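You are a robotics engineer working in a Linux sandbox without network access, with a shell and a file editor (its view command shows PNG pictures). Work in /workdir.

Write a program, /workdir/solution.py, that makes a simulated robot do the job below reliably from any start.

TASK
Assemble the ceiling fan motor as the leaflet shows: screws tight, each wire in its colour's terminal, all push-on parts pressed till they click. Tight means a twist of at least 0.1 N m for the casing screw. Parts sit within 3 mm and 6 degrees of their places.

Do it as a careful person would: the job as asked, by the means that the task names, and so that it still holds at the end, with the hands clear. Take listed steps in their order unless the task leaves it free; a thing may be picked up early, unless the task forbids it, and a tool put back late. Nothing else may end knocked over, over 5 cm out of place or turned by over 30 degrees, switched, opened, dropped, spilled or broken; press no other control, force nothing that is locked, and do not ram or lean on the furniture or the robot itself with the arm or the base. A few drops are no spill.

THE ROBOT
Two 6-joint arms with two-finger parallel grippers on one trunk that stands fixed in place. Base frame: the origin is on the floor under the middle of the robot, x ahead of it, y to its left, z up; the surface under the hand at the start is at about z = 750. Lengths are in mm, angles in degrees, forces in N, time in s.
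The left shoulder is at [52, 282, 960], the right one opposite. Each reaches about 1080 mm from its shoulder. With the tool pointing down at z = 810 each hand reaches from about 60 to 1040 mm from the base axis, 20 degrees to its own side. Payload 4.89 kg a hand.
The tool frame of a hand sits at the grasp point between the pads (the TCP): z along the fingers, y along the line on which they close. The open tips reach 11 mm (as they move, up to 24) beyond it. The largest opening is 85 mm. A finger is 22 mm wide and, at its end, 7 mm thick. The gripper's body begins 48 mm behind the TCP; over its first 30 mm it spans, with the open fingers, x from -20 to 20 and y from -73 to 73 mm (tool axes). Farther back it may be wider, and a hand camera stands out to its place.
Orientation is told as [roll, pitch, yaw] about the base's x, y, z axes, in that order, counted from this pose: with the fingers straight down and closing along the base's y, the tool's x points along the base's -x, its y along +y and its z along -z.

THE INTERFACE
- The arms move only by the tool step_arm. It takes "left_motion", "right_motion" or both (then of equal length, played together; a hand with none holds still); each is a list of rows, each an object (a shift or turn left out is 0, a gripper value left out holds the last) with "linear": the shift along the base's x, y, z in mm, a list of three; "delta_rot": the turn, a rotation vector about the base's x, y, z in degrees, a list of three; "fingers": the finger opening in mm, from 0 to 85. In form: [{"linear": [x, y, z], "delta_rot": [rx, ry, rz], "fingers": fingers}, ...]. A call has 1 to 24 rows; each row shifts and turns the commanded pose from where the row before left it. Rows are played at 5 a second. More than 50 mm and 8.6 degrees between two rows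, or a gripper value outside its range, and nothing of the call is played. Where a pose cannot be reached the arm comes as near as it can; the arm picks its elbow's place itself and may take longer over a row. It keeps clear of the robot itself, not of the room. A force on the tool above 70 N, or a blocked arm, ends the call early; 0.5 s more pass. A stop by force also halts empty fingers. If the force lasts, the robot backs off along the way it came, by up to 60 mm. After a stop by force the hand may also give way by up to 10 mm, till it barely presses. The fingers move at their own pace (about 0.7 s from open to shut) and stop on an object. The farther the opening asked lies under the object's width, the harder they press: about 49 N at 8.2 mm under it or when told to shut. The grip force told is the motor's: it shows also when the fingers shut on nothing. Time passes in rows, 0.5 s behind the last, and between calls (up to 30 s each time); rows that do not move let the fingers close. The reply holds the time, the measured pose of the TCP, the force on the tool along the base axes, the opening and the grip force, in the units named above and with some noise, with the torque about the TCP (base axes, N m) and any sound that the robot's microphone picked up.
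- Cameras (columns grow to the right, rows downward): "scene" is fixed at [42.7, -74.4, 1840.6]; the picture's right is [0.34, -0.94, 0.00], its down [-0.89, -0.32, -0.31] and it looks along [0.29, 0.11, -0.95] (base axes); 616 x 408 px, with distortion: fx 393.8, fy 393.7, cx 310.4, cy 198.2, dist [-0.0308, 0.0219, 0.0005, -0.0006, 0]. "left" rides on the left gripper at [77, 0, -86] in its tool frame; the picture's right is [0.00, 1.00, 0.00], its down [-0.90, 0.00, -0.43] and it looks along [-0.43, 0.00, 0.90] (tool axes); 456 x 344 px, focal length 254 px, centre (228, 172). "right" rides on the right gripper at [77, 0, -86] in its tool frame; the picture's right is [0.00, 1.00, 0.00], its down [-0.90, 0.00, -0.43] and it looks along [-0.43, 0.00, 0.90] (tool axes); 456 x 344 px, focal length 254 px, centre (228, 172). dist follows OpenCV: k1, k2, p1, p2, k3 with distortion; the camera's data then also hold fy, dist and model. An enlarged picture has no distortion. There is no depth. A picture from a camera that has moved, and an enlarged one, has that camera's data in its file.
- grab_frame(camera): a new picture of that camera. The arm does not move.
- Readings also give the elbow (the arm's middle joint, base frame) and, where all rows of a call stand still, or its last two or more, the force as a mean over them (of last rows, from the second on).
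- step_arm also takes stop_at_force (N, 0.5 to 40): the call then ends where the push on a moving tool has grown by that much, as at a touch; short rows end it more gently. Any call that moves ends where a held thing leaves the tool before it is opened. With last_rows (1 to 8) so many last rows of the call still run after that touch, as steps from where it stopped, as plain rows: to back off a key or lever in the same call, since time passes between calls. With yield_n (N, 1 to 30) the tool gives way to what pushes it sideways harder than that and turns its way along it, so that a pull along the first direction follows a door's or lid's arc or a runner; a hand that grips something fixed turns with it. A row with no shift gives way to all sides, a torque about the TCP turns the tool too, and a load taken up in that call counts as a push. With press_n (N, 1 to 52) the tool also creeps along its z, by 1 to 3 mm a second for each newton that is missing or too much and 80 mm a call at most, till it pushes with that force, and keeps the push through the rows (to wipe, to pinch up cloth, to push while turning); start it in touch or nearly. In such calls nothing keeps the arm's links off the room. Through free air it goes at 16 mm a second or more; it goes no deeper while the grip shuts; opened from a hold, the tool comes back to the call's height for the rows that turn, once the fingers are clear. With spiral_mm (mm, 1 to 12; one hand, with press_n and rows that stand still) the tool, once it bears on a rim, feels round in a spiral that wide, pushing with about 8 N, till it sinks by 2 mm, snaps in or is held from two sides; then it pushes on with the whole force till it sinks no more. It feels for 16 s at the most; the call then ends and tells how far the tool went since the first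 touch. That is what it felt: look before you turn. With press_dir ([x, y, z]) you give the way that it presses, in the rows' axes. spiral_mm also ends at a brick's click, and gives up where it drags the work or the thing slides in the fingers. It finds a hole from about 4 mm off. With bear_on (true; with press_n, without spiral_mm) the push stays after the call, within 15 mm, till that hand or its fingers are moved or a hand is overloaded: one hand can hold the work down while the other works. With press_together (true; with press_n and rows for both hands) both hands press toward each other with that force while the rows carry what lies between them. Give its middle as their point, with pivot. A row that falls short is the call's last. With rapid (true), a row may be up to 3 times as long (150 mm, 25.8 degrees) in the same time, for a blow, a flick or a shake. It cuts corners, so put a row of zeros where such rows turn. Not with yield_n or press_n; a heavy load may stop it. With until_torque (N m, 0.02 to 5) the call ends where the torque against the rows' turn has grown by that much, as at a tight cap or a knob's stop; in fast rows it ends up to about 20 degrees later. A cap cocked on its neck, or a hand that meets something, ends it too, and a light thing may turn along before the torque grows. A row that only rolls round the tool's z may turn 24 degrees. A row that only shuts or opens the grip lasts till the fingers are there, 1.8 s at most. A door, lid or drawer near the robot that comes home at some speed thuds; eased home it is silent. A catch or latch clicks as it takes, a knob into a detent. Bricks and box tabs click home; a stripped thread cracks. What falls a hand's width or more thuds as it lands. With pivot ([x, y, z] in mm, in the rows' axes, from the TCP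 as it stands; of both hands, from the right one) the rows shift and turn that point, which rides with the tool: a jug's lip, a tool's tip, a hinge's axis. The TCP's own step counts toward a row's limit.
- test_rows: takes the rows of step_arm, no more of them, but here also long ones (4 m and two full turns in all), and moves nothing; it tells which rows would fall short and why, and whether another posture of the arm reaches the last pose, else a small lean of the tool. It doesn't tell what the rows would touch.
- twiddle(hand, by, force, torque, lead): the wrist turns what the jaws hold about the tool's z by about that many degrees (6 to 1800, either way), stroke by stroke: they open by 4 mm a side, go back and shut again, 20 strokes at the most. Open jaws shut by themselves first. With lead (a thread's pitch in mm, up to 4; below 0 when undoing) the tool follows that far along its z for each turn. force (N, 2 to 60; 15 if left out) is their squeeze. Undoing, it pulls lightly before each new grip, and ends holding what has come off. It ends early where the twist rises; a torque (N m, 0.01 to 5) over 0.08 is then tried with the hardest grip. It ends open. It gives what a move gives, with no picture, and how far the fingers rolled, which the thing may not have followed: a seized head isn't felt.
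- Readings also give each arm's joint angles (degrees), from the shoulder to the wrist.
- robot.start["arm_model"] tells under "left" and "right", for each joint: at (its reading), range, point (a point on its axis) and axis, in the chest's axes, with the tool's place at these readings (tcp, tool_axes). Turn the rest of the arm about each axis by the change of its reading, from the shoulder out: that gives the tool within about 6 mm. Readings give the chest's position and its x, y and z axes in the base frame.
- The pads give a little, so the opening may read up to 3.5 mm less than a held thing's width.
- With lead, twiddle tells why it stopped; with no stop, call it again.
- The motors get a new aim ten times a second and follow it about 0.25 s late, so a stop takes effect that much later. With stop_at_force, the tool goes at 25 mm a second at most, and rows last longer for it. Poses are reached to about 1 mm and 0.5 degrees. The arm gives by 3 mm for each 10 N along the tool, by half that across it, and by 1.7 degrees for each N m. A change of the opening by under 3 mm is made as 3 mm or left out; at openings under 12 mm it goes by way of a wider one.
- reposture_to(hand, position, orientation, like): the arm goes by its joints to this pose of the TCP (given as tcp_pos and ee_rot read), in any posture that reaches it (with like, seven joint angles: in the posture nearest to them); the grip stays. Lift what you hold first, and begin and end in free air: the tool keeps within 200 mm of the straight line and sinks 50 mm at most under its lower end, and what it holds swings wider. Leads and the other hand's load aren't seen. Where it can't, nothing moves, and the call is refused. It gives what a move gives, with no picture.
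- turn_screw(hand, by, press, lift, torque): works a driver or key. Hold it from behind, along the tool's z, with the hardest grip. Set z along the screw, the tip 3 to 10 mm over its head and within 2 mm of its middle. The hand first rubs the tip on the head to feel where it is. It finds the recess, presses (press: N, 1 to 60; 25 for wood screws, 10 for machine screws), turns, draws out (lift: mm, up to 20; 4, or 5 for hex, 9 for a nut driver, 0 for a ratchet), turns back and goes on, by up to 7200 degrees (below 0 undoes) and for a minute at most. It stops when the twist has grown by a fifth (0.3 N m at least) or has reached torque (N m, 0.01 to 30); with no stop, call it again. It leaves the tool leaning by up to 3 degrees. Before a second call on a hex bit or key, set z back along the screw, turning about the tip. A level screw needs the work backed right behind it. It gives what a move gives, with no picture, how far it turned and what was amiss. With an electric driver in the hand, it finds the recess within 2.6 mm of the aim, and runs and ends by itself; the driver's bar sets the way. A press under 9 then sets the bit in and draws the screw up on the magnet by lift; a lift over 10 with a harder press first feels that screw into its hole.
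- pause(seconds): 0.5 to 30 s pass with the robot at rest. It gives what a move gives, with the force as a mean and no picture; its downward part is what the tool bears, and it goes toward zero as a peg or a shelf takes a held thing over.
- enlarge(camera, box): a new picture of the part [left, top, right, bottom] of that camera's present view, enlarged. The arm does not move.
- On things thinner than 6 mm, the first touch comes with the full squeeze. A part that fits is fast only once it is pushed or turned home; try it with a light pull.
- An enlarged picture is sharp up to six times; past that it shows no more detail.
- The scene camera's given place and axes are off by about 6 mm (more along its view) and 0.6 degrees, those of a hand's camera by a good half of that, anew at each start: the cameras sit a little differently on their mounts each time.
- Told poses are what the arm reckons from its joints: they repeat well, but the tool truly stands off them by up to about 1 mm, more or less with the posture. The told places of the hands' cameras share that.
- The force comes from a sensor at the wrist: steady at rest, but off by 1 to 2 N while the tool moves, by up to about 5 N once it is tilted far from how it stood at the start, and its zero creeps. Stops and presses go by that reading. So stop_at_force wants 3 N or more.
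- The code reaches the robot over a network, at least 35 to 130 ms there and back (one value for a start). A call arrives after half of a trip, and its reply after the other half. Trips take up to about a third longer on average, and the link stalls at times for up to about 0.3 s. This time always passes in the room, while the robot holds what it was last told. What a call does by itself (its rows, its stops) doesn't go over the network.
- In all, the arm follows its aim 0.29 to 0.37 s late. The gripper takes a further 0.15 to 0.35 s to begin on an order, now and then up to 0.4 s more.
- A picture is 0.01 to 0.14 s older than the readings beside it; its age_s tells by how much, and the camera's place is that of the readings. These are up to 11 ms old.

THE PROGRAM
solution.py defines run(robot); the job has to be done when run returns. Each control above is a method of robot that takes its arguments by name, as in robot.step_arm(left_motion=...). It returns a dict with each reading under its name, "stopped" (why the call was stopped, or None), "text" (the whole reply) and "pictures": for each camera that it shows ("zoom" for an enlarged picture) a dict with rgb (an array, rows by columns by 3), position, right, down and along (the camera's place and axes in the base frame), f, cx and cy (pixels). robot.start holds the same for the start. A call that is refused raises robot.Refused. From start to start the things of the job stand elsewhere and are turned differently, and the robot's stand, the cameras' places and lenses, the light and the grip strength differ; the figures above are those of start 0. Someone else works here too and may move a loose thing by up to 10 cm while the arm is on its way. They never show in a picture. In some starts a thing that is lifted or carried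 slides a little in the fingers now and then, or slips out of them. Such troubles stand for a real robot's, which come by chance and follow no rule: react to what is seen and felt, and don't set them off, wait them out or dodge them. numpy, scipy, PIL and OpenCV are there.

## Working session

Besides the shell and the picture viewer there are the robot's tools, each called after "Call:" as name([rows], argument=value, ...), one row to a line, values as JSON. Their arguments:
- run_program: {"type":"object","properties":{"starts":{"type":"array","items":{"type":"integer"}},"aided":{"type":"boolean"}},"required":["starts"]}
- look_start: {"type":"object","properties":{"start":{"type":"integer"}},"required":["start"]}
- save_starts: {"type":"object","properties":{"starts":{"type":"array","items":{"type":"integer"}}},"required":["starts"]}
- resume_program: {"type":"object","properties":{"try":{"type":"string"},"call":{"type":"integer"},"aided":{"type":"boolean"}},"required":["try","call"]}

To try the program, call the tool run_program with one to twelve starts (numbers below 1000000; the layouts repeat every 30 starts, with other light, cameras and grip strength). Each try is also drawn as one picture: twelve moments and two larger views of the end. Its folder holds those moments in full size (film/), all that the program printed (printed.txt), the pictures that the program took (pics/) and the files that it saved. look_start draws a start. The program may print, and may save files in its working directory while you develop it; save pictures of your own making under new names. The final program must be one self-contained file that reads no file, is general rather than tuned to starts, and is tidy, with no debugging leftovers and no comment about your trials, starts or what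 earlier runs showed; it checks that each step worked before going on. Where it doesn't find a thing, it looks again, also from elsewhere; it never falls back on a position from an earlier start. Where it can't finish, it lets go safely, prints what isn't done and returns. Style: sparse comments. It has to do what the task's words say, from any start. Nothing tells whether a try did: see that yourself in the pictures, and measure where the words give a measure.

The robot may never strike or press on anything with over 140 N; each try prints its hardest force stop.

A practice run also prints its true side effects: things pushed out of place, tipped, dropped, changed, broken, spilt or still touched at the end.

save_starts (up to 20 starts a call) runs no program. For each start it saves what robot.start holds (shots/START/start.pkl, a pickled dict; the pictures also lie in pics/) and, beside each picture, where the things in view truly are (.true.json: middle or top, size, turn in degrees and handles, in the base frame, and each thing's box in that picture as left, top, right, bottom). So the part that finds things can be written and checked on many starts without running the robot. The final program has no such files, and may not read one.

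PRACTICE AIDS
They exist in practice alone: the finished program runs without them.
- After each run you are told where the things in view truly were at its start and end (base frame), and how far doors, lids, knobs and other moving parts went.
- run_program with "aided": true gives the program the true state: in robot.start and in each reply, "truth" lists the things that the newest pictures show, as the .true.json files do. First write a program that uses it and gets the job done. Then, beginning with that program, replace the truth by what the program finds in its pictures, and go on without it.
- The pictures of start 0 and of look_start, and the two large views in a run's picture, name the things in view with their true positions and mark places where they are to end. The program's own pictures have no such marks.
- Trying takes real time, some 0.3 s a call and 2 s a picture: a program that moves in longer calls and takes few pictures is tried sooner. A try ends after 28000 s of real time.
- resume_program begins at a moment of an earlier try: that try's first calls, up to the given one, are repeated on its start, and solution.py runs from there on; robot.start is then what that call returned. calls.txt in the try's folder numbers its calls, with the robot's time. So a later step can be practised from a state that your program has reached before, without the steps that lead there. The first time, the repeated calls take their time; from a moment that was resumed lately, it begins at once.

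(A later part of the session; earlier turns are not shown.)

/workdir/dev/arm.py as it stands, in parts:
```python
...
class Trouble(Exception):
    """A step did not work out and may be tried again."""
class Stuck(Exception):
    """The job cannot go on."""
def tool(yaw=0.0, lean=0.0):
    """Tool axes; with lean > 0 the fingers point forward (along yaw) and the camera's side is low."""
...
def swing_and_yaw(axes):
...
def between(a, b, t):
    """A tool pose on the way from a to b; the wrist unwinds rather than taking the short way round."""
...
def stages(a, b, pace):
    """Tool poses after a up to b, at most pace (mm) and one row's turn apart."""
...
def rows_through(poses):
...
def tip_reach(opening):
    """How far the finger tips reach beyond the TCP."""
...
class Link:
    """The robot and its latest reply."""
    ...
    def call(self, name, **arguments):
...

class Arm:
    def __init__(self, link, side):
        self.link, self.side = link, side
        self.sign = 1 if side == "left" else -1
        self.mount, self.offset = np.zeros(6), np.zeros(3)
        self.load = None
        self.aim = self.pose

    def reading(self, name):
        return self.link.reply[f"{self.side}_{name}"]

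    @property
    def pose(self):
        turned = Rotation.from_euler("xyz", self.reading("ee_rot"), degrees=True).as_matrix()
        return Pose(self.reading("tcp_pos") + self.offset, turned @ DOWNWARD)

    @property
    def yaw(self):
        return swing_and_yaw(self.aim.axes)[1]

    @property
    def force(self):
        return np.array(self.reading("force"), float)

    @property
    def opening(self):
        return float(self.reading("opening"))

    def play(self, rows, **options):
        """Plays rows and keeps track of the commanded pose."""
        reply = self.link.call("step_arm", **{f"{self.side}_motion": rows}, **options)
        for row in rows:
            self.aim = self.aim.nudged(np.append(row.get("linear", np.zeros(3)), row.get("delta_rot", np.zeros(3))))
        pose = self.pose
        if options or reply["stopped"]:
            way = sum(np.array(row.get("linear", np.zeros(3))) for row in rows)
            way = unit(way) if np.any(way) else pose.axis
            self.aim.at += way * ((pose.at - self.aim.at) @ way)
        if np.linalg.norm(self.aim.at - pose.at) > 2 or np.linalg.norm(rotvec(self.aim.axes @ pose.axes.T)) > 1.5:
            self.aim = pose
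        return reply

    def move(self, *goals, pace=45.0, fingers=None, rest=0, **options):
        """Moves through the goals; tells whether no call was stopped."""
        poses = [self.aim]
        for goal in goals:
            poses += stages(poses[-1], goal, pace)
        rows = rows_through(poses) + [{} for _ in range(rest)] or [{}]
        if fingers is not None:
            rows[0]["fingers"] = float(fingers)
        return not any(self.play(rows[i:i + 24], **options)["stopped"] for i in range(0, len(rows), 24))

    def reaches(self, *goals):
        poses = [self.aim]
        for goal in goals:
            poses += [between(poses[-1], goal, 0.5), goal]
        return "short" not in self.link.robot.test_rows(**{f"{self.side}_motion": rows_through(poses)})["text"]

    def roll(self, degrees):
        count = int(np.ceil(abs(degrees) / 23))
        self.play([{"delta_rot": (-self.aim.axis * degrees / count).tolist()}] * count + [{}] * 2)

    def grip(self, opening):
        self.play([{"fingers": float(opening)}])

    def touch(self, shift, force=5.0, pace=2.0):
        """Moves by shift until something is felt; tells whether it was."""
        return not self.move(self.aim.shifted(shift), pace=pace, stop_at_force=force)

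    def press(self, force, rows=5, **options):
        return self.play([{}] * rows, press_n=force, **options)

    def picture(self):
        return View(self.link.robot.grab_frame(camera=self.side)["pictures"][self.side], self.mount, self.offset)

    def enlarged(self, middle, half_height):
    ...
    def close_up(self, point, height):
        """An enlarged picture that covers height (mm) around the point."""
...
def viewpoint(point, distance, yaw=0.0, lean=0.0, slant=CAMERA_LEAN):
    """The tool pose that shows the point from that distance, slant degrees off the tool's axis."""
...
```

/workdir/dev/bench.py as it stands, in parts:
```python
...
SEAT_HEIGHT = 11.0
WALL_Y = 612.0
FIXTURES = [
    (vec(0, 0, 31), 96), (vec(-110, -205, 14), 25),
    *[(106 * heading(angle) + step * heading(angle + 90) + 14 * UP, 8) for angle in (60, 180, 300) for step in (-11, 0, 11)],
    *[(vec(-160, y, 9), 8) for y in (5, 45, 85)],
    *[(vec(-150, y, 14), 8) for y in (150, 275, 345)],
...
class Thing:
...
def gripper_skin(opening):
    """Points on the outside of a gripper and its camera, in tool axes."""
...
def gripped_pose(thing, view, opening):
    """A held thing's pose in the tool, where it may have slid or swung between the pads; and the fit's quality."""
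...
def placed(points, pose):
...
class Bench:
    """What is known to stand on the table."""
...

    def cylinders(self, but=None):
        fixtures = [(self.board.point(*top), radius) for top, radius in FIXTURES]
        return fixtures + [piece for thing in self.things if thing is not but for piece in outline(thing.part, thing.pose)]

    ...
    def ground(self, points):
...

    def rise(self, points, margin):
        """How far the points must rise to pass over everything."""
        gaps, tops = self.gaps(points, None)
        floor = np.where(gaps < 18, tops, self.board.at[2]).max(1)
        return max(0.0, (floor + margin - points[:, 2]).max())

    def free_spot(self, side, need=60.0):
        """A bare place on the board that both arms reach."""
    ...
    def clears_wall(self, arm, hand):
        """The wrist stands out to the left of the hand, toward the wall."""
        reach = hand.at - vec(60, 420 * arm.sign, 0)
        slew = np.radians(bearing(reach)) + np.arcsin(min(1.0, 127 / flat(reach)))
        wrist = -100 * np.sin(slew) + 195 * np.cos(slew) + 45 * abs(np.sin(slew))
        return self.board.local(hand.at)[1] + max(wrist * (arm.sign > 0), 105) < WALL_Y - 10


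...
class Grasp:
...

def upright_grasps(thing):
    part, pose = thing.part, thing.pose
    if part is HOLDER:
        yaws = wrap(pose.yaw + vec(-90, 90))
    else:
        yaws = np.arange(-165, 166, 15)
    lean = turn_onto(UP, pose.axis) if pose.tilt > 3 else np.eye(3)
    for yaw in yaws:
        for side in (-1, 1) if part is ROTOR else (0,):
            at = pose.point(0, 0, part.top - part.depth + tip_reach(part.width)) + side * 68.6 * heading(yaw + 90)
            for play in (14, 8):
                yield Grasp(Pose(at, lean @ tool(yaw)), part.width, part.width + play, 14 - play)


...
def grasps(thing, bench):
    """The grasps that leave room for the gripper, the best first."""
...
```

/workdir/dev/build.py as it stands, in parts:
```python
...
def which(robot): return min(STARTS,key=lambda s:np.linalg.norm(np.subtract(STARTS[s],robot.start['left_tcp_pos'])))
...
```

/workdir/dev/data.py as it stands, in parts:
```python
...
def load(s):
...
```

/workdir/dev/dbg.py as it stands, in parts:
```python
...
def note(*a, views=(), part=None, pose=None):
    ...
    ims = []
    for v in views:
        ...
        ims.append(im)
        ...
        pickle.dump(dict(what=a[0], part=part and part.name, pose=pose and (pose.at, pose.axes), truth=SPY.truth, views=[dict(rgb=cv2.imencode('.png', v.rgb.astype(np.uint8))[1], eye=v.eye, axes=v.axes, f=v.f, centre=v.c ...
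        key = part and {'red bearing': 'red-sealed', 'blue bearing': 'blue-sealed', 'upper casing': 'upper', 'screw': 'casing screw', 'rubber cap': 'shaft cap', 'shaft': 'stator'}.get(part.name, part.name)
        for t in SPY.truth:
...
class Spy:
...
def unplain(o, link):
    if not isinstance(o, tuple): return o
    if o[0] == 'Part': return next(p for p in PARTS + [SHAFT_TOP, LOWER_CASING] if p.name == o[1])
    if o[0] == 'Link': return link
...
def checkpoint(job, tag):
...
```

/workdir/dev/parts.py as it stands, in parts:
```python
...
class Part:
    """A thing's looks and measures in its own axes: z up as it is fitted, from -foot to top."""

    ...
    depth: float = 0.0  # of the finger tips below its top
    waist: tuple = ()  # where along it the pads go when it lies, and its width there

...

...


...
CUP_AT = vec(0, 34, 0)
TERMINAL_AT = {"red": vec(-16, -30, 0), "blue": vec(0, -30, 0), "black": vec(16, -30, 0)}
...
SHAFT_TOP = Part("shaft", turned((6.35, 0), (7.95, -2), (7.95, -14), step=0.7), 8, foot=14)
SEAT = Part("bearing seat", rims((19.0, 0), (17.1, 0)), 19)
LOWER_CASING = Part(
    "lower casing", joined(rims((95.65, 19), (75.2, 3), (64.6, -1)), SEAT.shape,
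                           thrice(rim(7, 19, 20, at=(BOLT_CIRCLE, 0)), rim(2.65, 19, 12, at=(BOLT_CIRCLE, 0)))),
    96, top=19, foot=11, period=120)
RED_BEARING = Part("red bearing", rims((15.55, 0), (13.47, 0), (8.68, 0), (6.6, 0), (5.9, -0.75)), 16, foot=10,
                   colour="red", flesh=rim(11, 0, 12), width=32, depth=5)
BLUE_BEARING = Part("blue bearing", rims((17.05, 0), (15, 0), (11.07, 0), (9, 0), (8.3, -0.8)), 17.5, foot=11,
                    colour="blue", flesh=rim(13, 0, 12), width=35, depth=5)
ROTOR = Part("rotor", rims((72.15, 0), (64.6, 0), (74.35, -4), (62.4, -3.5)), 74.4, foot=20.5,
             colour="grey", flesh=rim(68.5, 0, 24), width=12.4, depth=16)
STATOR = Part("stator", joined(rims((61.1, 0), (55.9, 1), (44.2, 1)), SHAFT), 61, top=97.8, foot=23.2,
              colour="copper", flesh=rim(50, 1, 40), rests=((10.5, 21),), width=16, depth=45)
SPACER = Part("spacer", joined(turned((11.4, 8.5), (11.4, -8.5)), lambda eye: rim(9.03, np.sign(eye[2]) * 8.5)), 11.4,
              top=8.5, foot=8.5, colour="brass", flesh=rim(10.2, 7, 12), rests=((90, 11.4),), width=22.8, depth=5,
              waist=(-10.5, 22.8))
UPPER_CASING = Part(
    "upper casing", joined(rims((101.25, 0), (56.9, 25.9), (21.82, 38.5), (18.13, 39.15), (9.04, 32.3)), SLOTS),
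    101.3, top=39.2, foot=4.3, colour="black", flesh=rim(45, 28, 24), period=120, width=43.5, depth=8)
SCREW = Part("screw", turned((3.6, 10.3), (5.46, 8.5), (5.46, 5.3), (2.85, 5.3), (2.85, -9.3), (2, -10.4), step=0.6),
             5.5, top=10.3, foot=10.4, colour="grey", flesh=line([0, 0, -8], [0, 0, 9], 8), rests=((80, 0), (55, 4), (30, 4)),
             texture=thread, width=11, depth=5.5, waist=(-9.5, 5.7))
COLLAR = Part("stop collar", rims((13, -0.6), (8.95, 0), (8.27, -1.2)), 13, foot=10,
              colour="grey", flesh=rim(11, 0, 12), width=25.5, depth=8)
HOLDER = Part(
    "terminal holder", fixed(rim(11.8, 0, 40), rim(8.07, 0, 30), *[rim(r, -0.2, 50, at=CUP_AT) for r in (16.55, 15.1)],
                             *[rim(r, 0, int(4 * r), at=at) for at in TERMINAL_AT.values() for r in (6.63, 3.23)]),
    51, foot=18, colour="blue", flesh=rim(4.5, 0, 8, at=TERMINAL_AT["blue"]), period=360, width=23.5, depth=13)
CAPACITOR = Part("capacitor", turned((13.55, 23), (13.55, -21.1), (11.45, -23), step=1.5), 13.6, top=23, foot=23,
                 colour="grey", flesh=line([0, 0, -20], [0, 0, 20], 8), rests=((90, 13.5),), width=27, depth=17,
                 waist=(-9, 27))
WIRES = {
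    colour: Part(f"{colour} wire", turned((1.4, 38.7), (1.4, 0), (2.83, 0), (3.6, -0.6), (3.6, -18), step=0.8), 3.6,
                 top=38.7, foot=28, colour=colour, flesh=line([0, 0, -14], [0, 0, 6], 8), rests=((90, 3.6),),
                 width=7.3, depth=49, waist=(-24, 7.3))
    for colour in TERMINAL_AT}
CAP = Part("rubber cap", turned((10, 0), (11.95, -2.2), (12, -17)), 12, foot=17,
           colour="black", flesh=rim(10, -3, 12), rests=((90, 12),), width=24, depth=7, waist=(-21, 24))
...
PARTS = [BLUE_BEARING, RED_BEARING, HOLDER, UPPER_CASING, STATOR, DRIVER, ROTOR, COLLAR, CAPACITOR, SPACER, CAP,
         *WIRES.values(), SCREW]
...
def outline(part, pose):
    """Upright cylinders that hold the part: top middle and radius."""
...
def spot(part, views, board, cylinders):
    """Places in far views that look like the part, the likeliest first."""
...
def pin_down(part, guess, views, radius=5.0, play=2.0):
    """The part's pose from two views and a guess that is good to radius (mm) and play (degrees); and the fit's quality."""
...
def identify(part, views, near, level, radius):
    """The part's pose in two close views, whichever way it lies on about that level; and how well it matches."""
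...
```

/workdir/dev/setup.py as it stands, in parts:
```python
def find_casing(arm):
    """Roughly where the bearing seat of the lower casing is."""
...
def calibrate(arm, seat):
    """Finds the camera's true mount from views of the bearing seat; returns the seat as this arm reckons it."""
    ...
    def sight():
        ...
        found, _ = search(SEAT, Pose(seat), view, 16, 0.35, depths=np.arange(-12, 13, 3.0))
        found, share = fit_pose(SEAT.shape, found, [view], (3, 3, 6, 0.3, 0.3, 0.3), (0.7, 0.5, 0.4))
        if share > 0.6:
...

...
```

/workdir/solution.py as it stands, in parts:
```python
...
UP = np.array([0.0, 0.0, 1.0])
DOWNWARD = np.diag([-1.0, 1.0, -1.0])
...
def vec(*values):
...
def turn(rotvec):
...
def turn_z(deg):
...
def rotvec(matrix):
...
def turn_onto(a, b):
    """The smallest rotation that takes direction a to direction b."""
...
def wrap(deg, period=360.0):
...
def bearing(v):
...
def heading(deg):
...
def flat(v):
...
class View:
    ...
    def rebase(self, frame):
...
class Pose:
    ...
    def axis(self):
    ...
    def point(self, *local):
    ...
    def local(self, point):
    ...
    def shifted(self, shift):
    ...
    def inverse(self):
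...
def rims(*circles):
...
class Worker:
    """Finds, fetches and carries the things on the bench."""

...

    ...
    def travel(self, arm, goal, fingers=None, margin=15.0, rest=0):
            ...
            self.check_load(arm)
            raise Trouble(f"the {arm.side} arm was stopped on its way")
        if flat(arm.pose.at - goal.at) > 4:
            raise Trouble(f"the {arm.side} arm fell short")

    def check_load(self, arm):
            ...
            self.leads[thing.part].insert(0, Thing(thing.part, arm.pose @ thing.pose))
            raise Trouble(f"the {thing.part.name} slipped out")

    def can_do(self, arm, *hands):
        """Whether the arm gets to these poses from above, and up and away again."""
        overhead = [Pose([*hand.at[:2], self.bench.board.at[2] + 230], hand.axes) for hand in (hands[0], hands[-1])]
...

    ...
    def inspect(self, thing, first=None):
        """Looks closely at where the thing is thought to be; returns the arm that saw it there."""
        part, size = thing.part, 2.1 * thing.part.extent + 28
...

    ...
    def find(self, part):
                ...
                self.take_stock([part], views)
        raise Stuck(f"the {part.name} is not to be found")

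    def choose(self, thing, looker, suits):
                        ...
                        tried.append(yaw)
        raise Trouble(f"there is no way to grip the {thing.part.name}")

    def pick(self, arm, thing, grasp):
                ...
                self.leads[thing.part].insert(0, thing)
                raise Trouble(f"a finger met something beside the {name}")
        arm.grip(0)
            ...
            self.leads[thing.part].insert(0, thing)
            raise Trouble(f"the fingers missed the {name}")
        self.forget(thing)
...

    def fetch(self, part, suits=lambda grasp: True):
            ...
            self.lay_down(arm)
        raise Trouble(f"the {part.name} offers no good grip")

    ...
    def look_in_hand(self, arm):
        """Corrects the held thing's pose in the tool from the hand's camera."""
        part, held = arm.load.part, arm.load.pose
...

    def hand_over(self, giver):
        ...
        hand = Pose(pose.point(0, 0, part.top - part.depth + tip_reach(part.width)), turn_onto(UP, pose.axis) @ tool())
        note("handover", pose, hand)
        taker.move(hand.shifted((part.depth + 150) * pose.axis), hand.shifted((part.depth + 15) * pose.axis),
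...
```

```bash
cd /workdir && python3 - <<'E'
import re
p='dev/arm.py'; s=open(p).read()
a=s.index("class Arm:"); b=s.index("    def picture(self):")
s=s[:a]+'''class Arm:
    def __init__(self, link, side):
        self.link, self.side = link, side
        self.sign = 1 if side == "left" else -1
        self.base = vec(60, 420 * self.sign, 0)
        self.mount, self.offset = np.zeros(6), np.zeros(3)
        self.load, self.held_width = None, 0.0

    def reading(self, name):
        return self.link.reply[f"{self.side}_{name}"]

    @property
    def pose(self):
        turned = Rotation.from_euler("xyz", self.reading("ee_rot"), degrees=True).as_matrix()
        return Pose(self.reading("tcp_pos") + self.offset, turned @ DOWNWARD)

    @property
    def yaw(self):
        return swing_and_yaw(self.pose.axes)[1]

    @property
    def opening(self):
        return float(self.reading("opening"))

    def play(self, rows, **options):
        return self.link.call("step_arm", **{f"{self.side}_motion": rows}, **options)

    def move(self, *goals, pace=45.0, fingers=None, rest=0, **options):
        """Moves through the goals; tells whether no call was stopped."""
        poses = [self.pose]
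        for goal in goals:
            poses += stages(poses[-1], goal, pace)
        rows = rows_through(poses) + [{} for _ in range(rest)] or [{}]
        if fingers is not None:
            rows[0]["fingers"] = float(fingers)
        return not any(self.play(rows[i:i + 24], **options)["stopped"] for i in range(0, len(rows), 24))

    def shift(self, by, **options):
        return self.move(self.pose.shifted(by), **options)

    def settle(self, goal):
        for _ in range(2):
            if np.linalg.norm(self.pose.at - goal.at) > 0.45 or np.linalg.norm(rotvec(goal.axes @ self.pose.axes.T)) > 0.3:
                self.move(goal, pace=15, rest=1)

    def reaches(self, *goals):
        poses = [self.pose]
        for goal in goals:
            poses += [between(poses[-1], goal, 0.5), goal]
        return "short" not in self.link.robot.test_rows(**{f"{self.side}_motion": rows_through(poses)})["text"]

    def roll(self, degrees):
        count = int(np.ceil(abs(degrees) / 23))
        self.play([{"delta_rot": [0.0, 0.0, degrees / count]}] * count + [{}] * 2)

    def grip(self, opening):
        self.play([{"fingers": float(opening)}])

    def touch(self, goal, force=5.0, pace=2.0):
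        """Moves toward the goal until something is felt; tells whether it was."""
        return not self.move(goal, pace=pace, stop_at_force=force)

    def press(self, force, rows=4, **options):
        return self.play([{}] * rows, press_n=force, **options)

'''+s[b:]
open(p,'w').write(s)

p='dev/parts.py'; s=open(p).read()
s=s.replace("    waist: tuple = ()","    aside: float = 0.0  # of its axis from the pads' middle, along the tool's x\n    waist: tuple = ()")
s=s.replace("texture=thread, width=11, depth=5.5,","texture=thread, width=11, depth=5.5, aside=-4,")
s=s.replace('SEAT = Part(','SCREW_HOLE = Part("screw hole", rims((2.65, 0)), 2.7)\nSEAT = Part(')
open(p,'w').write(s)

p='dev/bench.py'; s=open(p).read()
s=s.replace('''FIXTURES = [
    (vec(0, 0, 31), 96), (vec(-110, -205, 14), 25),
    *[(106 * heading(angle) + step * heading(angle + 90) + 14 * UP, 8) for angle in (60, 180, 300) for step in (-11, 0, 11)],
''','''NEST = [
    (vec(0, 0, 31), 96),
    *[(106 * heading(angle) + step * heading(angle + 90) + 14 * UP, 9) for angle in (60, 180, 300) for step in (-11, 0, 11)],
]
FIXTURES = NEST + [
    (vec(-110, -205, 14), 25),
''')
s=s.replace('''    def cylinders(self, but=None):
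        fixtures = [(self.board.point(*top), radius) for top, radius in FIXTURES]
        return fixtures + [''','''    def cylinders(self, but=None, fixtures=FIXTURES):
        standing = [(self.board.point(*top), radius) for top, radius in fixtures]
        return standing + [''')
s=s.replace('''    def rise(self, points, margin):
        """How far the points must rise to pass over everything."""
        gaps, tops = self.gaps(points, None)
        floor = np.where(gaps < 18, tops, self.board.at[2]).max(1)
''','''    def rise(self, points, margin, unseen):
        """How far the points must rise to pass over everything, and over unseen things that tall."""
        gaps, tops = self.gaps(points, None)
        floor = np.maximum(np.where(gaps < 18, tops, 0).max(1), self.board.at[2] + unseen)
''')
s=s.replace("reach = hand.at - vec(60, 420 * arm.sign, 0)","reach = hand.at - arm.base")
s=s.replace('''            at = pose.point(0, 0, part.top - part.depth + tip_reach(part.width)) + side * 68.6 * heading(yaw + 90)
            for play in (14, 8):
                yield Grasp(Pose(at, lean @ tool(yaw)), part.width, part.width + play, 14 - play)
''','''            hand = top_grip(thing, lean @ tool(yaw)).shifted(side * 68.6 * heading(yaw + 90))
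            swing = 200 * abs(lean[:, 2] @ heading(yaw))  # a leaning thing swings unless the pads close along its lean
            for play in (14, 8):
                yield Grasp(hand, part.width, part.width + play, 14 - play + swing)
''')
s=s.replace('''def upright_grasps(thing):''','''def top_grip(thing, axes):
    part = thing.part
    return Pose(thing.pose.point(0, 0, part.top - part.depth + tip_reach(part.width)) - part.aside * axes[:, 0], axes)


def upright_grasps(thing):''')
open(p,'w').write(s)
E
cat > dev/work.py <<'E'


class Worker:
    """Finds, fetches and carries the things on the bench."""

    def __init__(self, robot):
        self.link = Link(robot)
        self.left, self.right = self.arms = Arm(self.link, "left"), Arm(self.link, "right")
        self.bench = self.casing = None
        self.leads = {part: [] for part in PARTS}

    def other(self, arm):
        return self.right if arm is self.left else self.left

    def settle_in(self):
        self.park(self.right)
        seat = calibrate(self.left, find_casing(self.left))
        views = self.views_over(self.left, seat)
        self.park(self.left)
        self.right.offset = seat - calibrate(self.right, seat)
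        views += self.views_over(self.right, seat)
        close = []
        for slant in (12, 30):
            self.right.move(viewpoint(seat, 290, slant=slant), rest=2)
            close.append(self.right.close_up(seat, 235))
        self.casing, score = identify(LOWER_CASING, close, seat, seat[2] - SEAT_HEIGHT, 5)
        note("casing", self.casing, score, seat, self.right.offset)
        self.bench = Bench(self.casing)
        self.take_stock(PARTS, views)

    def aloft(self, arm):
        """The hand's pose raised over all on the bench, and out from the robot."""
        x, y, z = arm.pose.at
        return [arm.pose.shifted(np.clip(930 - z, 0, 130) * UP), Pose([max(x, 420), y, max(z, 1040)], arm.pose.axes)]

    def park(self, arm):
        rest = Pose([430, 360 * arm.sign, 1440], tool())
        if np.linalg.norm(arm.pose.at - rest.at) > 25:
            arm.move(*self.aloft(arm), rest)

    def overview(self, arm, point):
        arm.move(*self.aloft(arm), viewpoint(point, 380, lean=-14, slant=14), fingers=85, rest=1)
        return [arm.picture()] + [arm.enlarged(vec(column, 114), 92) for column in (114, 342)]

    def views_over(self, arm, centre, shift=(0, 0)):
        return [view for x in (55, -150)
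                for view in self.overview(arm, centre + [x + shift[0], 220 * arm.sign + shift[1], -SEAT_HEIGHT])]

    def take_stock(self, parts, views):
        for part in parts:
            sharp = [view for view in views if part.extent > 45 or view.f > 300]
            places = spot(part, sharp, self.bench.board, self.bench.cylinders(fixtures=NEST))
            note("spot", part.name, [(self.bench.board.local(p.at)[:2].round(), round(s, 2)) for p, s in places[:5 if part is SCREW else 2]])
            things = [Thing(part, pose) for pose, _ in places[:6 if part is SCREW else 3]]
            self.leads[part] = things + self.leads[part]
            self.bench.things += [thing for thing, (_, score) in zip(things, places[:3 if part is SCREW else 1]) if score > 0.3]

    def skin(self, arm, opening):
        return np.vstack([gripper_skin(opening)] + ([arm.load.skin()] if arm.load else []))

    def travel(self, arm, goal, fingers=None, margin=15.0, rest=0):
        """Goes to the goal, or as low over it as is safe, keeping clear of all that stands on the way."""
        skin = np.vstack([self.skin(arm, opening) for opening in {arm.opening, fingers or arm.opening}])
        for _ in range(2):
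            path = [arm.pose, *stages(arm.pose, goal, 30)]
            heights = [pose.at[2] + self.bench.rise(placed(skin, pose), margin, 35 * (0 < i < len(path) - 1))
                       for i, pose in enumerate(path)]
            heights = np.minimum(np.maximum.accumulate(heights), np.maximum.accumulate(heights[::-1])[::-1])
            lifted = [Pose([*pose.at[:2], max(heights[max(i - 1, 0):i + 2])], pose.axes) for i, pose in enumerate(path)]
            if fingers is not None and lifted[0].at[2] > arm.pose.at[2] + 1:
                arm.move(lifted[0])
            end = Pose([*goal.at[:2], heights[-1]], goal.axes)
            if not arm.move(*lifted, end, fingers=fingers, rest=rest):
                self.check_load(arm)
                raise Trouble(f"the {arm.side} arm was stopped on its way")
            if np.linalg.norm(arm.pose.at - end.at) < 4:
                return
        raise Trouble(f"the {arm.side} arm fell short")

    def check_load(self, arm):
        if arm.load and arm.opening < 0.4 * arm.held_width:
            thing, arm.load = Thing(arm.load.part, arm.pose @ arm.load.pose), None
            self.doubt(thing)
            raise Trouble(f"the {thing.part.name} slipped out")

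    def doubt(self, thing):
        """Makes this the first place to look for the thing."""
        self.forget(thing)
        self.bench.things.append(thing)
        self.leads[thing.part].insert(0, thing)

    def forget(self, thing):
        self.bench.things = [other for other in self.bench.things if other is not thing]

    def can_do(self, arm, *hands):
        """Whether the arm gets to these poses from above, and up and away again."""
        away = Pose(self.casing.at + 200 * UP, tool())
        return (all(self.bench.clears_wall(arm, hand) for hand in hands)
                and arm.reaches(hands[0].shifted(30 * UP), *hands, hands[-1].shifted(70 * UP), away))

    def arms_for(self, point, first=None):
        first = first or (self.left if self.bench.board.local(point)[1] > 0 else self.right)
        for arm in (first, self.other(first)):
            if flat(point - arm.base) > 235 and not arm.load:
                self.park(self.other(arm))
                yield arm

    @staticmethod
    def viewpoints(point, size, yaw):
        return [viewpoint(point, max(175, 1.25 * size), yaw, slant=slant) for slant in ((3, 25) if size < 120 else (12, 30))]

    def two_views(self, point, size, first=None, yaws=(0, 45, -45, 90, -90, 135, -135, 165, -165)):
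        """An arm that can work at the point, and two close views of it."""
        for arm in self.arms_for(point, first):
            for yaw in yaws:
                goals, views = self.viewpoints(point, size, yaw), []
                if self.can_do(arm, *goals, Pose(point + 25 * UP, tool(yaw))):
                    for goal in goals:
                        self.travel(arm, goal, fingers=85, rest=2)
                        views.append(arm.close_up(point, size))
                    return arm, views
        return None, []

    def inspect(self, thing):
        """Looks closely at where the thing is thought to be; returns the arm that saw it there."""
        part, size = thing.part, 2.1 * thing.part.extent + 28
        arm, views = self.two_views(thing.middle, size)
        if arm:
            pose, score = identify(part, views, thing.pose.at, self.bench.ground(thing.middle), 12 + 0.1 * size)
            note("inspect", part.name, arm.side, pose, score, views=views, part=part)
            if score > 0.45:
                thing.pose = pose
                return arm
        return None

    def find(self, part):
        for shift in ((0, 0), (40, 50), (-30, -50), None):
            expected = bool(self.leads[part]) and self.leads[part][0] in self.bench.things
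            while self.leads[part]:
                thing = self.leads[part].pop(0)
                arm = self.inspect(thing)
                self.forget(thing)
                if arm:
                    self.bench.things.append(thing)
                    return arm, thing
                if expected:
                    expected = False
                    near = self.bench.board.point(*np.clip(self.bench.board.local(thing.middle)[:2], (-150, -270), (70, 270)), 0)
                    self.take_stock([part], self.overview(next(self.arms_for(near)), near))
            if shift:
                views = []
                for arm in self.arms:
                    self.park(self.other(arm))
                    views += self.views_over(arm, self.casing.at, shift)
                self.take_stock([part], views)
        raise Stuck(f"the {part.name} is not to be found")

    def choose(self, thing, looker):
        options = grasps(thing, self.bench)
        for final in (True, False):
            for arm in self.arms_for(thing.middle, looker):
                tried = []
                for grasp in options:
                    yaw = swing_and_yaw(grasp.hand.axes)[1]
                    if grasp.final == final and all(abs(yaw - other) > 20 for other in tried):
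                        if self.can_do(arm, grasp.hand):
                            return arm, grasp
                        tried.append(yaw)
        raise Trouble(f"there is no way to grip the {thing.part.name}")

    def close_on(self, arm, width):
        """Shuts the fingers; tells whether they hold something that wide."""
        arm.grip(0)
        arm.move(rest=1)
        arm.held_width = arm.opening
        return abs(arm.opening + 0.5 - width) < 2.5 + 0.08 * width

    def pick(self, arm, thing, grasp):
        name, hand = thing.part.name, grasp.hand
        note("pick", name, arm.side, hand, grasp.width, grasp.opening, grasp.cost)
        clear = 8 + max(top[2] for top, _ in outline(thing.part, thing.pose)) - hand.point(0, 0, 24.4)[2]
        hover = hand.shifted(-clear * hand.axis)
        self.travel(arm, hover, fingers=grasp.opening, margin=8)
        arm.settle(hover)
        if arm.touch(hand):
            if (hand.at - arm.pose.at) @ hand.axis > 2.5:
                arm.move(hover)
                raise Trouble(f"a finger met something beside the {name}")
            arm.shift(-0.8 * hand.axis)
        if not self.close_on(arm, grasp.width):
            arm.grip(grasp.opening)
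            arm.move(hover)
            raise Trouble(f"the fingers missed the {name}")
        self.forget(thing)
        arm.load = Thing(thing.part, arm.pose.inverse() @ thing.pose)
        arm.shift(25 * UP, pace=6)

    def fetch(self, part):
        """Returns the arm that now holds the part, and where the part lay."""
        for _ in range(3):
            looker, thing = self.find(part)
            try:
                arm, grasp = self.choose(thing, looker)
                self.pick(arm, thing, grasp)
            except Trouble:
                self.doubt(thing)
                raise
            self.check_load(arm)
            if grasp.final:
                return arm, thing.pose
            self.lay_down(arm)
        raise Trouble(f"the {part.name} offers no good grip")

    def release(self, arm, play=8.0):
        thing = Thing(arm.load.part, arm.pose @ arm.load.pose)
        arm.load = None
        arm.grip(min(85, max(12.5, arm.opening + play)))
        self.bench.things.append(thing)
        return thing

    def set_down(self, arm, hand):
        self.travel(arm, hand)
        if arm.touch(hand.shifted(-12 * UP)):
            arm.shift(0.6 * UP)
        self.check_load(arm)
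        thing = self.release(arm)
        self.doubt(thing)
        arm.shift((12 + thing.part.depth) * UP, pace=10)

    def lay_down(self, arm):
        """Puts the held thing on a bare place; if it lies, then across the board, ready for a hand-over."""
        place = self.bench.free_spot(arm.sign, arm.load.part.extent + 45)
        level = Pose(place, tool() @ arm.load.pose.axes)
        axes = tool(wrap(90 - bearing(level.axis), 180) if level.tilt > 20 else 0)
        hand = Pose(place - axes @ arm.load.middle, axes)
        hand.at[2] += place[2] - placed(self.skin(arm, arm.opening), hand)[:, 2].min()
        self.set_down(arm, hand)

    def look_in_hand(self, arm):
        """Corrects the held thing's pose in the tool from the hand's camera."""
        self.check_load(arm)
        part = arm.load.part
        view = arm.close_up(arm.pose.point(*arm.load.middle), 2.1 * part.extent + 15).rebase(arm.pose)
        pose, share = gripped_pose(arm.load, view, arm.opening)
        note("in hand", part.name, arm.load.pose, pose, share, views=[view], part=part)
        if share < 0.45:
            raise Trouble(f"the {part.name} sits badly in the fingers")
        arm.load.pose = pose

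    def present(self, arm, slope):
        """Holds the thing out over a bare place, its top end sloping up toward the other arm (or, with -1, this one)."""
        part, held = arm.load.part, arm.load.pose
        side = -slope * arm.sign
        place = self.bench.free_spot(-1 if part is not SCREW else arm.sign) + 140 * UP
        axes = turn([45 * side, 0, 0]) @ tool(-90 * side * np.sign(held.axis[0])) if slope > 0 else tool()
        axes = turn_onto(axes @ held.axis, [0, side, 1]) @ axes
        self.travel(arm, Pose(place - axes @ held.point(0, 0, part.top), axes), rest=1)
        self.look_in_hand(arm)
        return Thing(part, arm.pose @ arm.load.pose)

    def take_from(self, giver, hand, width, depth):
        """The other hand comes in along its axis to this pose and takes the held thing; returns that arm."""
        taker, part = self.other(giver), giver.load.part
        note("handover", giver.pose @ giver.load.pose, hand)
        near = hand.shifted(-(depth + 15) * hand.axis)
        taker.move(near.shifted(-135 * hand.axis), near, fingers=width + 12)
        taker.settle(near)
        met = not taker.touch(hand) and np.linalg.norm(taker.pose.at - hand.at) < 2.5
        if not (met and self.close_on(taker, width)):
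            taker.grip(width + 12)
            taker.shift(-(depth + 40) * hand.axis, pace=15)
            self.park(taker)
            raise Trouble(f"the {part.name} did not change hands")
        taker.load = Thing(part, taker.pose.inverse() @ giver.pose @ giver.load.pose)
        giver.load = None
        giver.grip(max(14, giver.opening + 12))
        giver.shift(-75 * giver.pose.axis, pace=15)
        self.park(giver)
        self.check_load(taker)
        return taker

    def hand_over(self, giver):
        """The other hand takes a thing that is held across by its top end; returns that arm."""
        thing = self.present(giver, 1)
        return self.take_from(giver, top_grip(thing, turn_onto(UP, thing.pose.axis) @ tool()), thing.part.width, thing.part.depth)

    def hand_back(self, giver, held):
        """Undoes a hand-over: the other hand takes the thing as it held it before; returns that arm."""
        thing = self.present(giver, -1)
        return self.take_from(giver, thing.pose @ held.inverse(), thing.part.waist[1] + 2, 2 * thing.part.radius)
E
cat > dev/job.py <<'E'


class Fitter(Worker):
    """Puts the motor together."""

    def hand_for(self, arm, place, yaw):
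        """The tool pose, turned about that far, that brings the held thing to the place."""
        held, period = arm.load.pose, arm.load.part.period
        if period:
            yaw += wrap(place.yaw - Pose(held.at, tool(yaw) @ held.axes).yaw, period)
        axes = turn_onto(tool(yaw) @ held.axis, place.axis) @ tool(yaw)
        return Pose(place.at - axes @ held.at, axes)

    def height_over(self, arm, place):
        return place.local((arm.pose @ arm.load.pose).at)[2]

    def hover(self, arm, place, yaws):
        """Brings the held thing over its place, in line with it; returns the tool pose that has it there."""
        yaw = next((yaw for yaw in yaws if self.can_do(arm, self.hand_for(arm, place, yaw))), None)
        if yaw is None:
            raise Trouble(f"the {arm.side} arm cannot bring the {arm.load.part.name} to its place")
        self.travel(arm, self.hand_for(arm, place, yaw), margin=8, rest=1)
        self.look_in_hand(arm)
        hand = self.hand_for(arm, place, yaw)
        arm.settle(hand.shifted(self.height_over(arm, place) * place.axis))
        return hand

    def insert(self, arm, place, yaws, stop=0.0, snug=4.0):
        """Guides the held thing down until it bears, or is stop (mm) over its place."""
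        hand = self.hover(arm, place, yaws)
        felt = arm.touch(hand.shifted((stop - 1) * place.axis), 8)
        note("insert", felt, self.height_over(arm, place), hand.at)
        self.check_load(arm)
        if felt and self.height_over(arm, place) > stop + snug:
            arm.press(12, 3, spiral_mm=4)
            note("spiral", self.height_over(arm, place))
            arm.press(2)
            if self.height_over(arm, place) > stop + 1:
                arm.touch(arm.pose.shifted((stop - 1 - self.height_over(arm, place)) * place.axis), 8)
            note("after spiral", self.height_over(arm, place))

    def push(self, arm, forces):
        clicks = self.link.clicks
        for force in forces:
            arm.press(force)
            if self.link.clicks > clicks:
                break
        arm.press(2)
        return self.link.clicks > clicks

    def thumb(self, arm, top, opening=0, yaw=0):
        hand = Pose(top + tip_reach(opening) * UP, tool(yaw))
        if flat(arm.pose.at - hand.at) > 3 or abs(arm.yaw - yaw) > 3:
            self.travel(arm, hand, fingers=opening)
        else:
            arm.move(hand.shifted(max(12, arm.pose.at[2] - hand.at[2]) * UP))
            arm.grip(opening)
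        arm.touch(hand.shifted(-3 * UP))
        before = arm.pose.at[2] - hand.at[2]
        clicked = self.push(arm, (15, 28, 40, 50))
        note("thumb", clicked, before, arm.pose.at[2] - hand.at[2])
        arm.shift(10 * UP)
        return clicked

    def measure(self, thing, first=None, **options):
        arm, views = self.two_views(thing.middle, 2.1 * thing.part.extent + 28, first, **options)
        pose, share = pin_down(thing.part, thing.pose, views)
        note("measure", thing.part.name, thing.pose, pose, share, views=views, part=thing.part)
        return pose, share
E
cat > dev/x2.py <<'E'


def run(robot):
    import traceback
    s = which(robot); j = Fitter(Spy(robot)); j.settle_in(); checkpoint(j, 'settled'); S = j.casing
    ANY = (0, 30, -30, 60, -60, 90, -90)
    def simple(part, place, yaws=ANY, stop=0, forces=(15, 28, 38), opening=None):
        for attempt in range(3):
            try:
                arm, _ = j.fetch(part)
                if abs(arm.load.pose.axis[2]) < 0.7: arm = j.hand_over(arm)
                j.insert(arm, place, yaws(arm) if callable(yaws) else yaws, stop)
                break
            except Trouble as e:
                note('TROUBLE', e)
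                for a in j.arms:
                    if a.load: j.lay_down(a)
        else: raise Stuck('gave up')
        clicked = j.push(arm, forces) if forces else False
        note('pushed', clicked, j.height_over(arm, place))
        thing = j.release(arm); thing.pose = place
        if opening is not None and not clicked: j.thumb(arm, place.point(0, 0, part.top), opening, arm.yaw)
        return arm, thing
    def look(arm, thing, **k):
        thing.pose, share = j.measure(thing, arm, **k); checkpoint(j, thing.part.name)
        if share < 0.4 and thing.part in (STATOR, UPPER_CASING): raise Stuck('bad')
        return thing.pose
    def shaft(arm):
        j.top = j.measure(Thing(SHAFT_TOP, j.top), arm)[0]; checkpoint(j, 'shaft'); return j.top
    try:
        red = look(*simple(RED_BEARING, Pose(S.point(0, 0, 4)), stop=2, forces=(), opening=0))
        arm, t = simple(ROTOR, Pose([*red.at[:2], S.at[2] + 21.5]), lambda a: np.sign(a.load.pose.at[1]) * vec(30, -90, 150), forces=(10,)); rotor = look(arm, t)
        red = j.measure(Thing(RED_BEARING, red), arm)[0]
        arm, t = simple(STATOR, Pose(red.at + 14 * UP)); stator = look(arm, t); j.top = Pose(stator.point(0, 0, 97.8)); top = shaft(arm)
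        arm, t = simple(SPACER, Pose([*top.at[:2], stator.at[2] + 11.8]), stop=15.5, forces=()); look(arm, t)
        arm, t = simple(UPPER_CASING, Pose([*top.at[:2], S.at[2] + 23.3], turn_z(S.yaw))); upper = look(arm, t); top = shaft(arm)
        arm, t = simple(BLUE_BEARING, Pose([*top.at[:2], upper.at[2] + 43.3]), stop=2, forces=(), opening=19); blue = look(arm, t); top = shaft(arm)
        if s % 2:
            for angle, yaws in ((0, (165, -165, 150, -150)), (120, (-60,)), (240, (60,))):
                hole = j.measure(Thing(SCREW_HOLE, Pose([*(top.at + 87 * heading(S.yaw + angle))[:2], S.at[2] + 19])), arm, yaws=(wrap(angle + 90, 180),))[0]
                arm, t = simple(SCREW, Pose([*hole.at[:2], S.at[2] + 19 + 10.4 - 4]), yaws, forces=(8,))
                t.pose = Pose(t.pose.at + 2 * UP); look(arm, t, yaws=(wrap(angle + 90, 180),))
            return
        arm, t = simple(COLLAR, Pose([*top.at[:2], blue.at[2] + 10]), opening=18); collar = look(arm, t)
        arm, t = simple(HOLDER, Pose([*top.at[:2], collar.at[2] + 18]), (0,), opening=18); holder = look(arm, t)
        arm, t = simple(CAPACITOR, Pose(holder.point(*CUP_AT) + 8 * UP), (-90, 90), opening=0); look(arm, t, yaws=(-90, 90))
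        for c in ('red', 'blue', 'black'):
            arm, t = simple(WIRES[c], Pose(holder.point(*TERMINAL_AT[c]) + 16 * UP), (0,)); look(arm, t, yaws=(90,))
        top = shaft(arm)
        arm, t = simple(CAP, Pose(top.at + 3 * UP), (90, -90), opening=0); look(arm, t)
    except Exception as e:
        print(traceback.format_exc()); note('FAILED', e)
        for arm in j.arms: note('view', views=[arm.picture()])
E
sed -i "s/for p in PARTS + \[SHAFT_TOP, LOWER_CASING\]/for p in PARTS + [SHAFT_TOP, LOWER_CASING, SCREW_HOLE]/; s/'shaft': 'stator'}/'shaft': 'stator', 'screw hole': 'lower'}/" dev/dbg.py
sed -i 's/fit_pose(SEAT.shape, found, \[view\], (3, 3, 6, 0.3, 0.3, 0.3), (0.7, 0.5, 0.4))/&/' dev/setup.py
python3 dev/build.py x2.py && python3 -m pyflakes solution.py 2>/dev/null | head; grep -n '\.aim' solution.py | head
```

```text
(no output)
```

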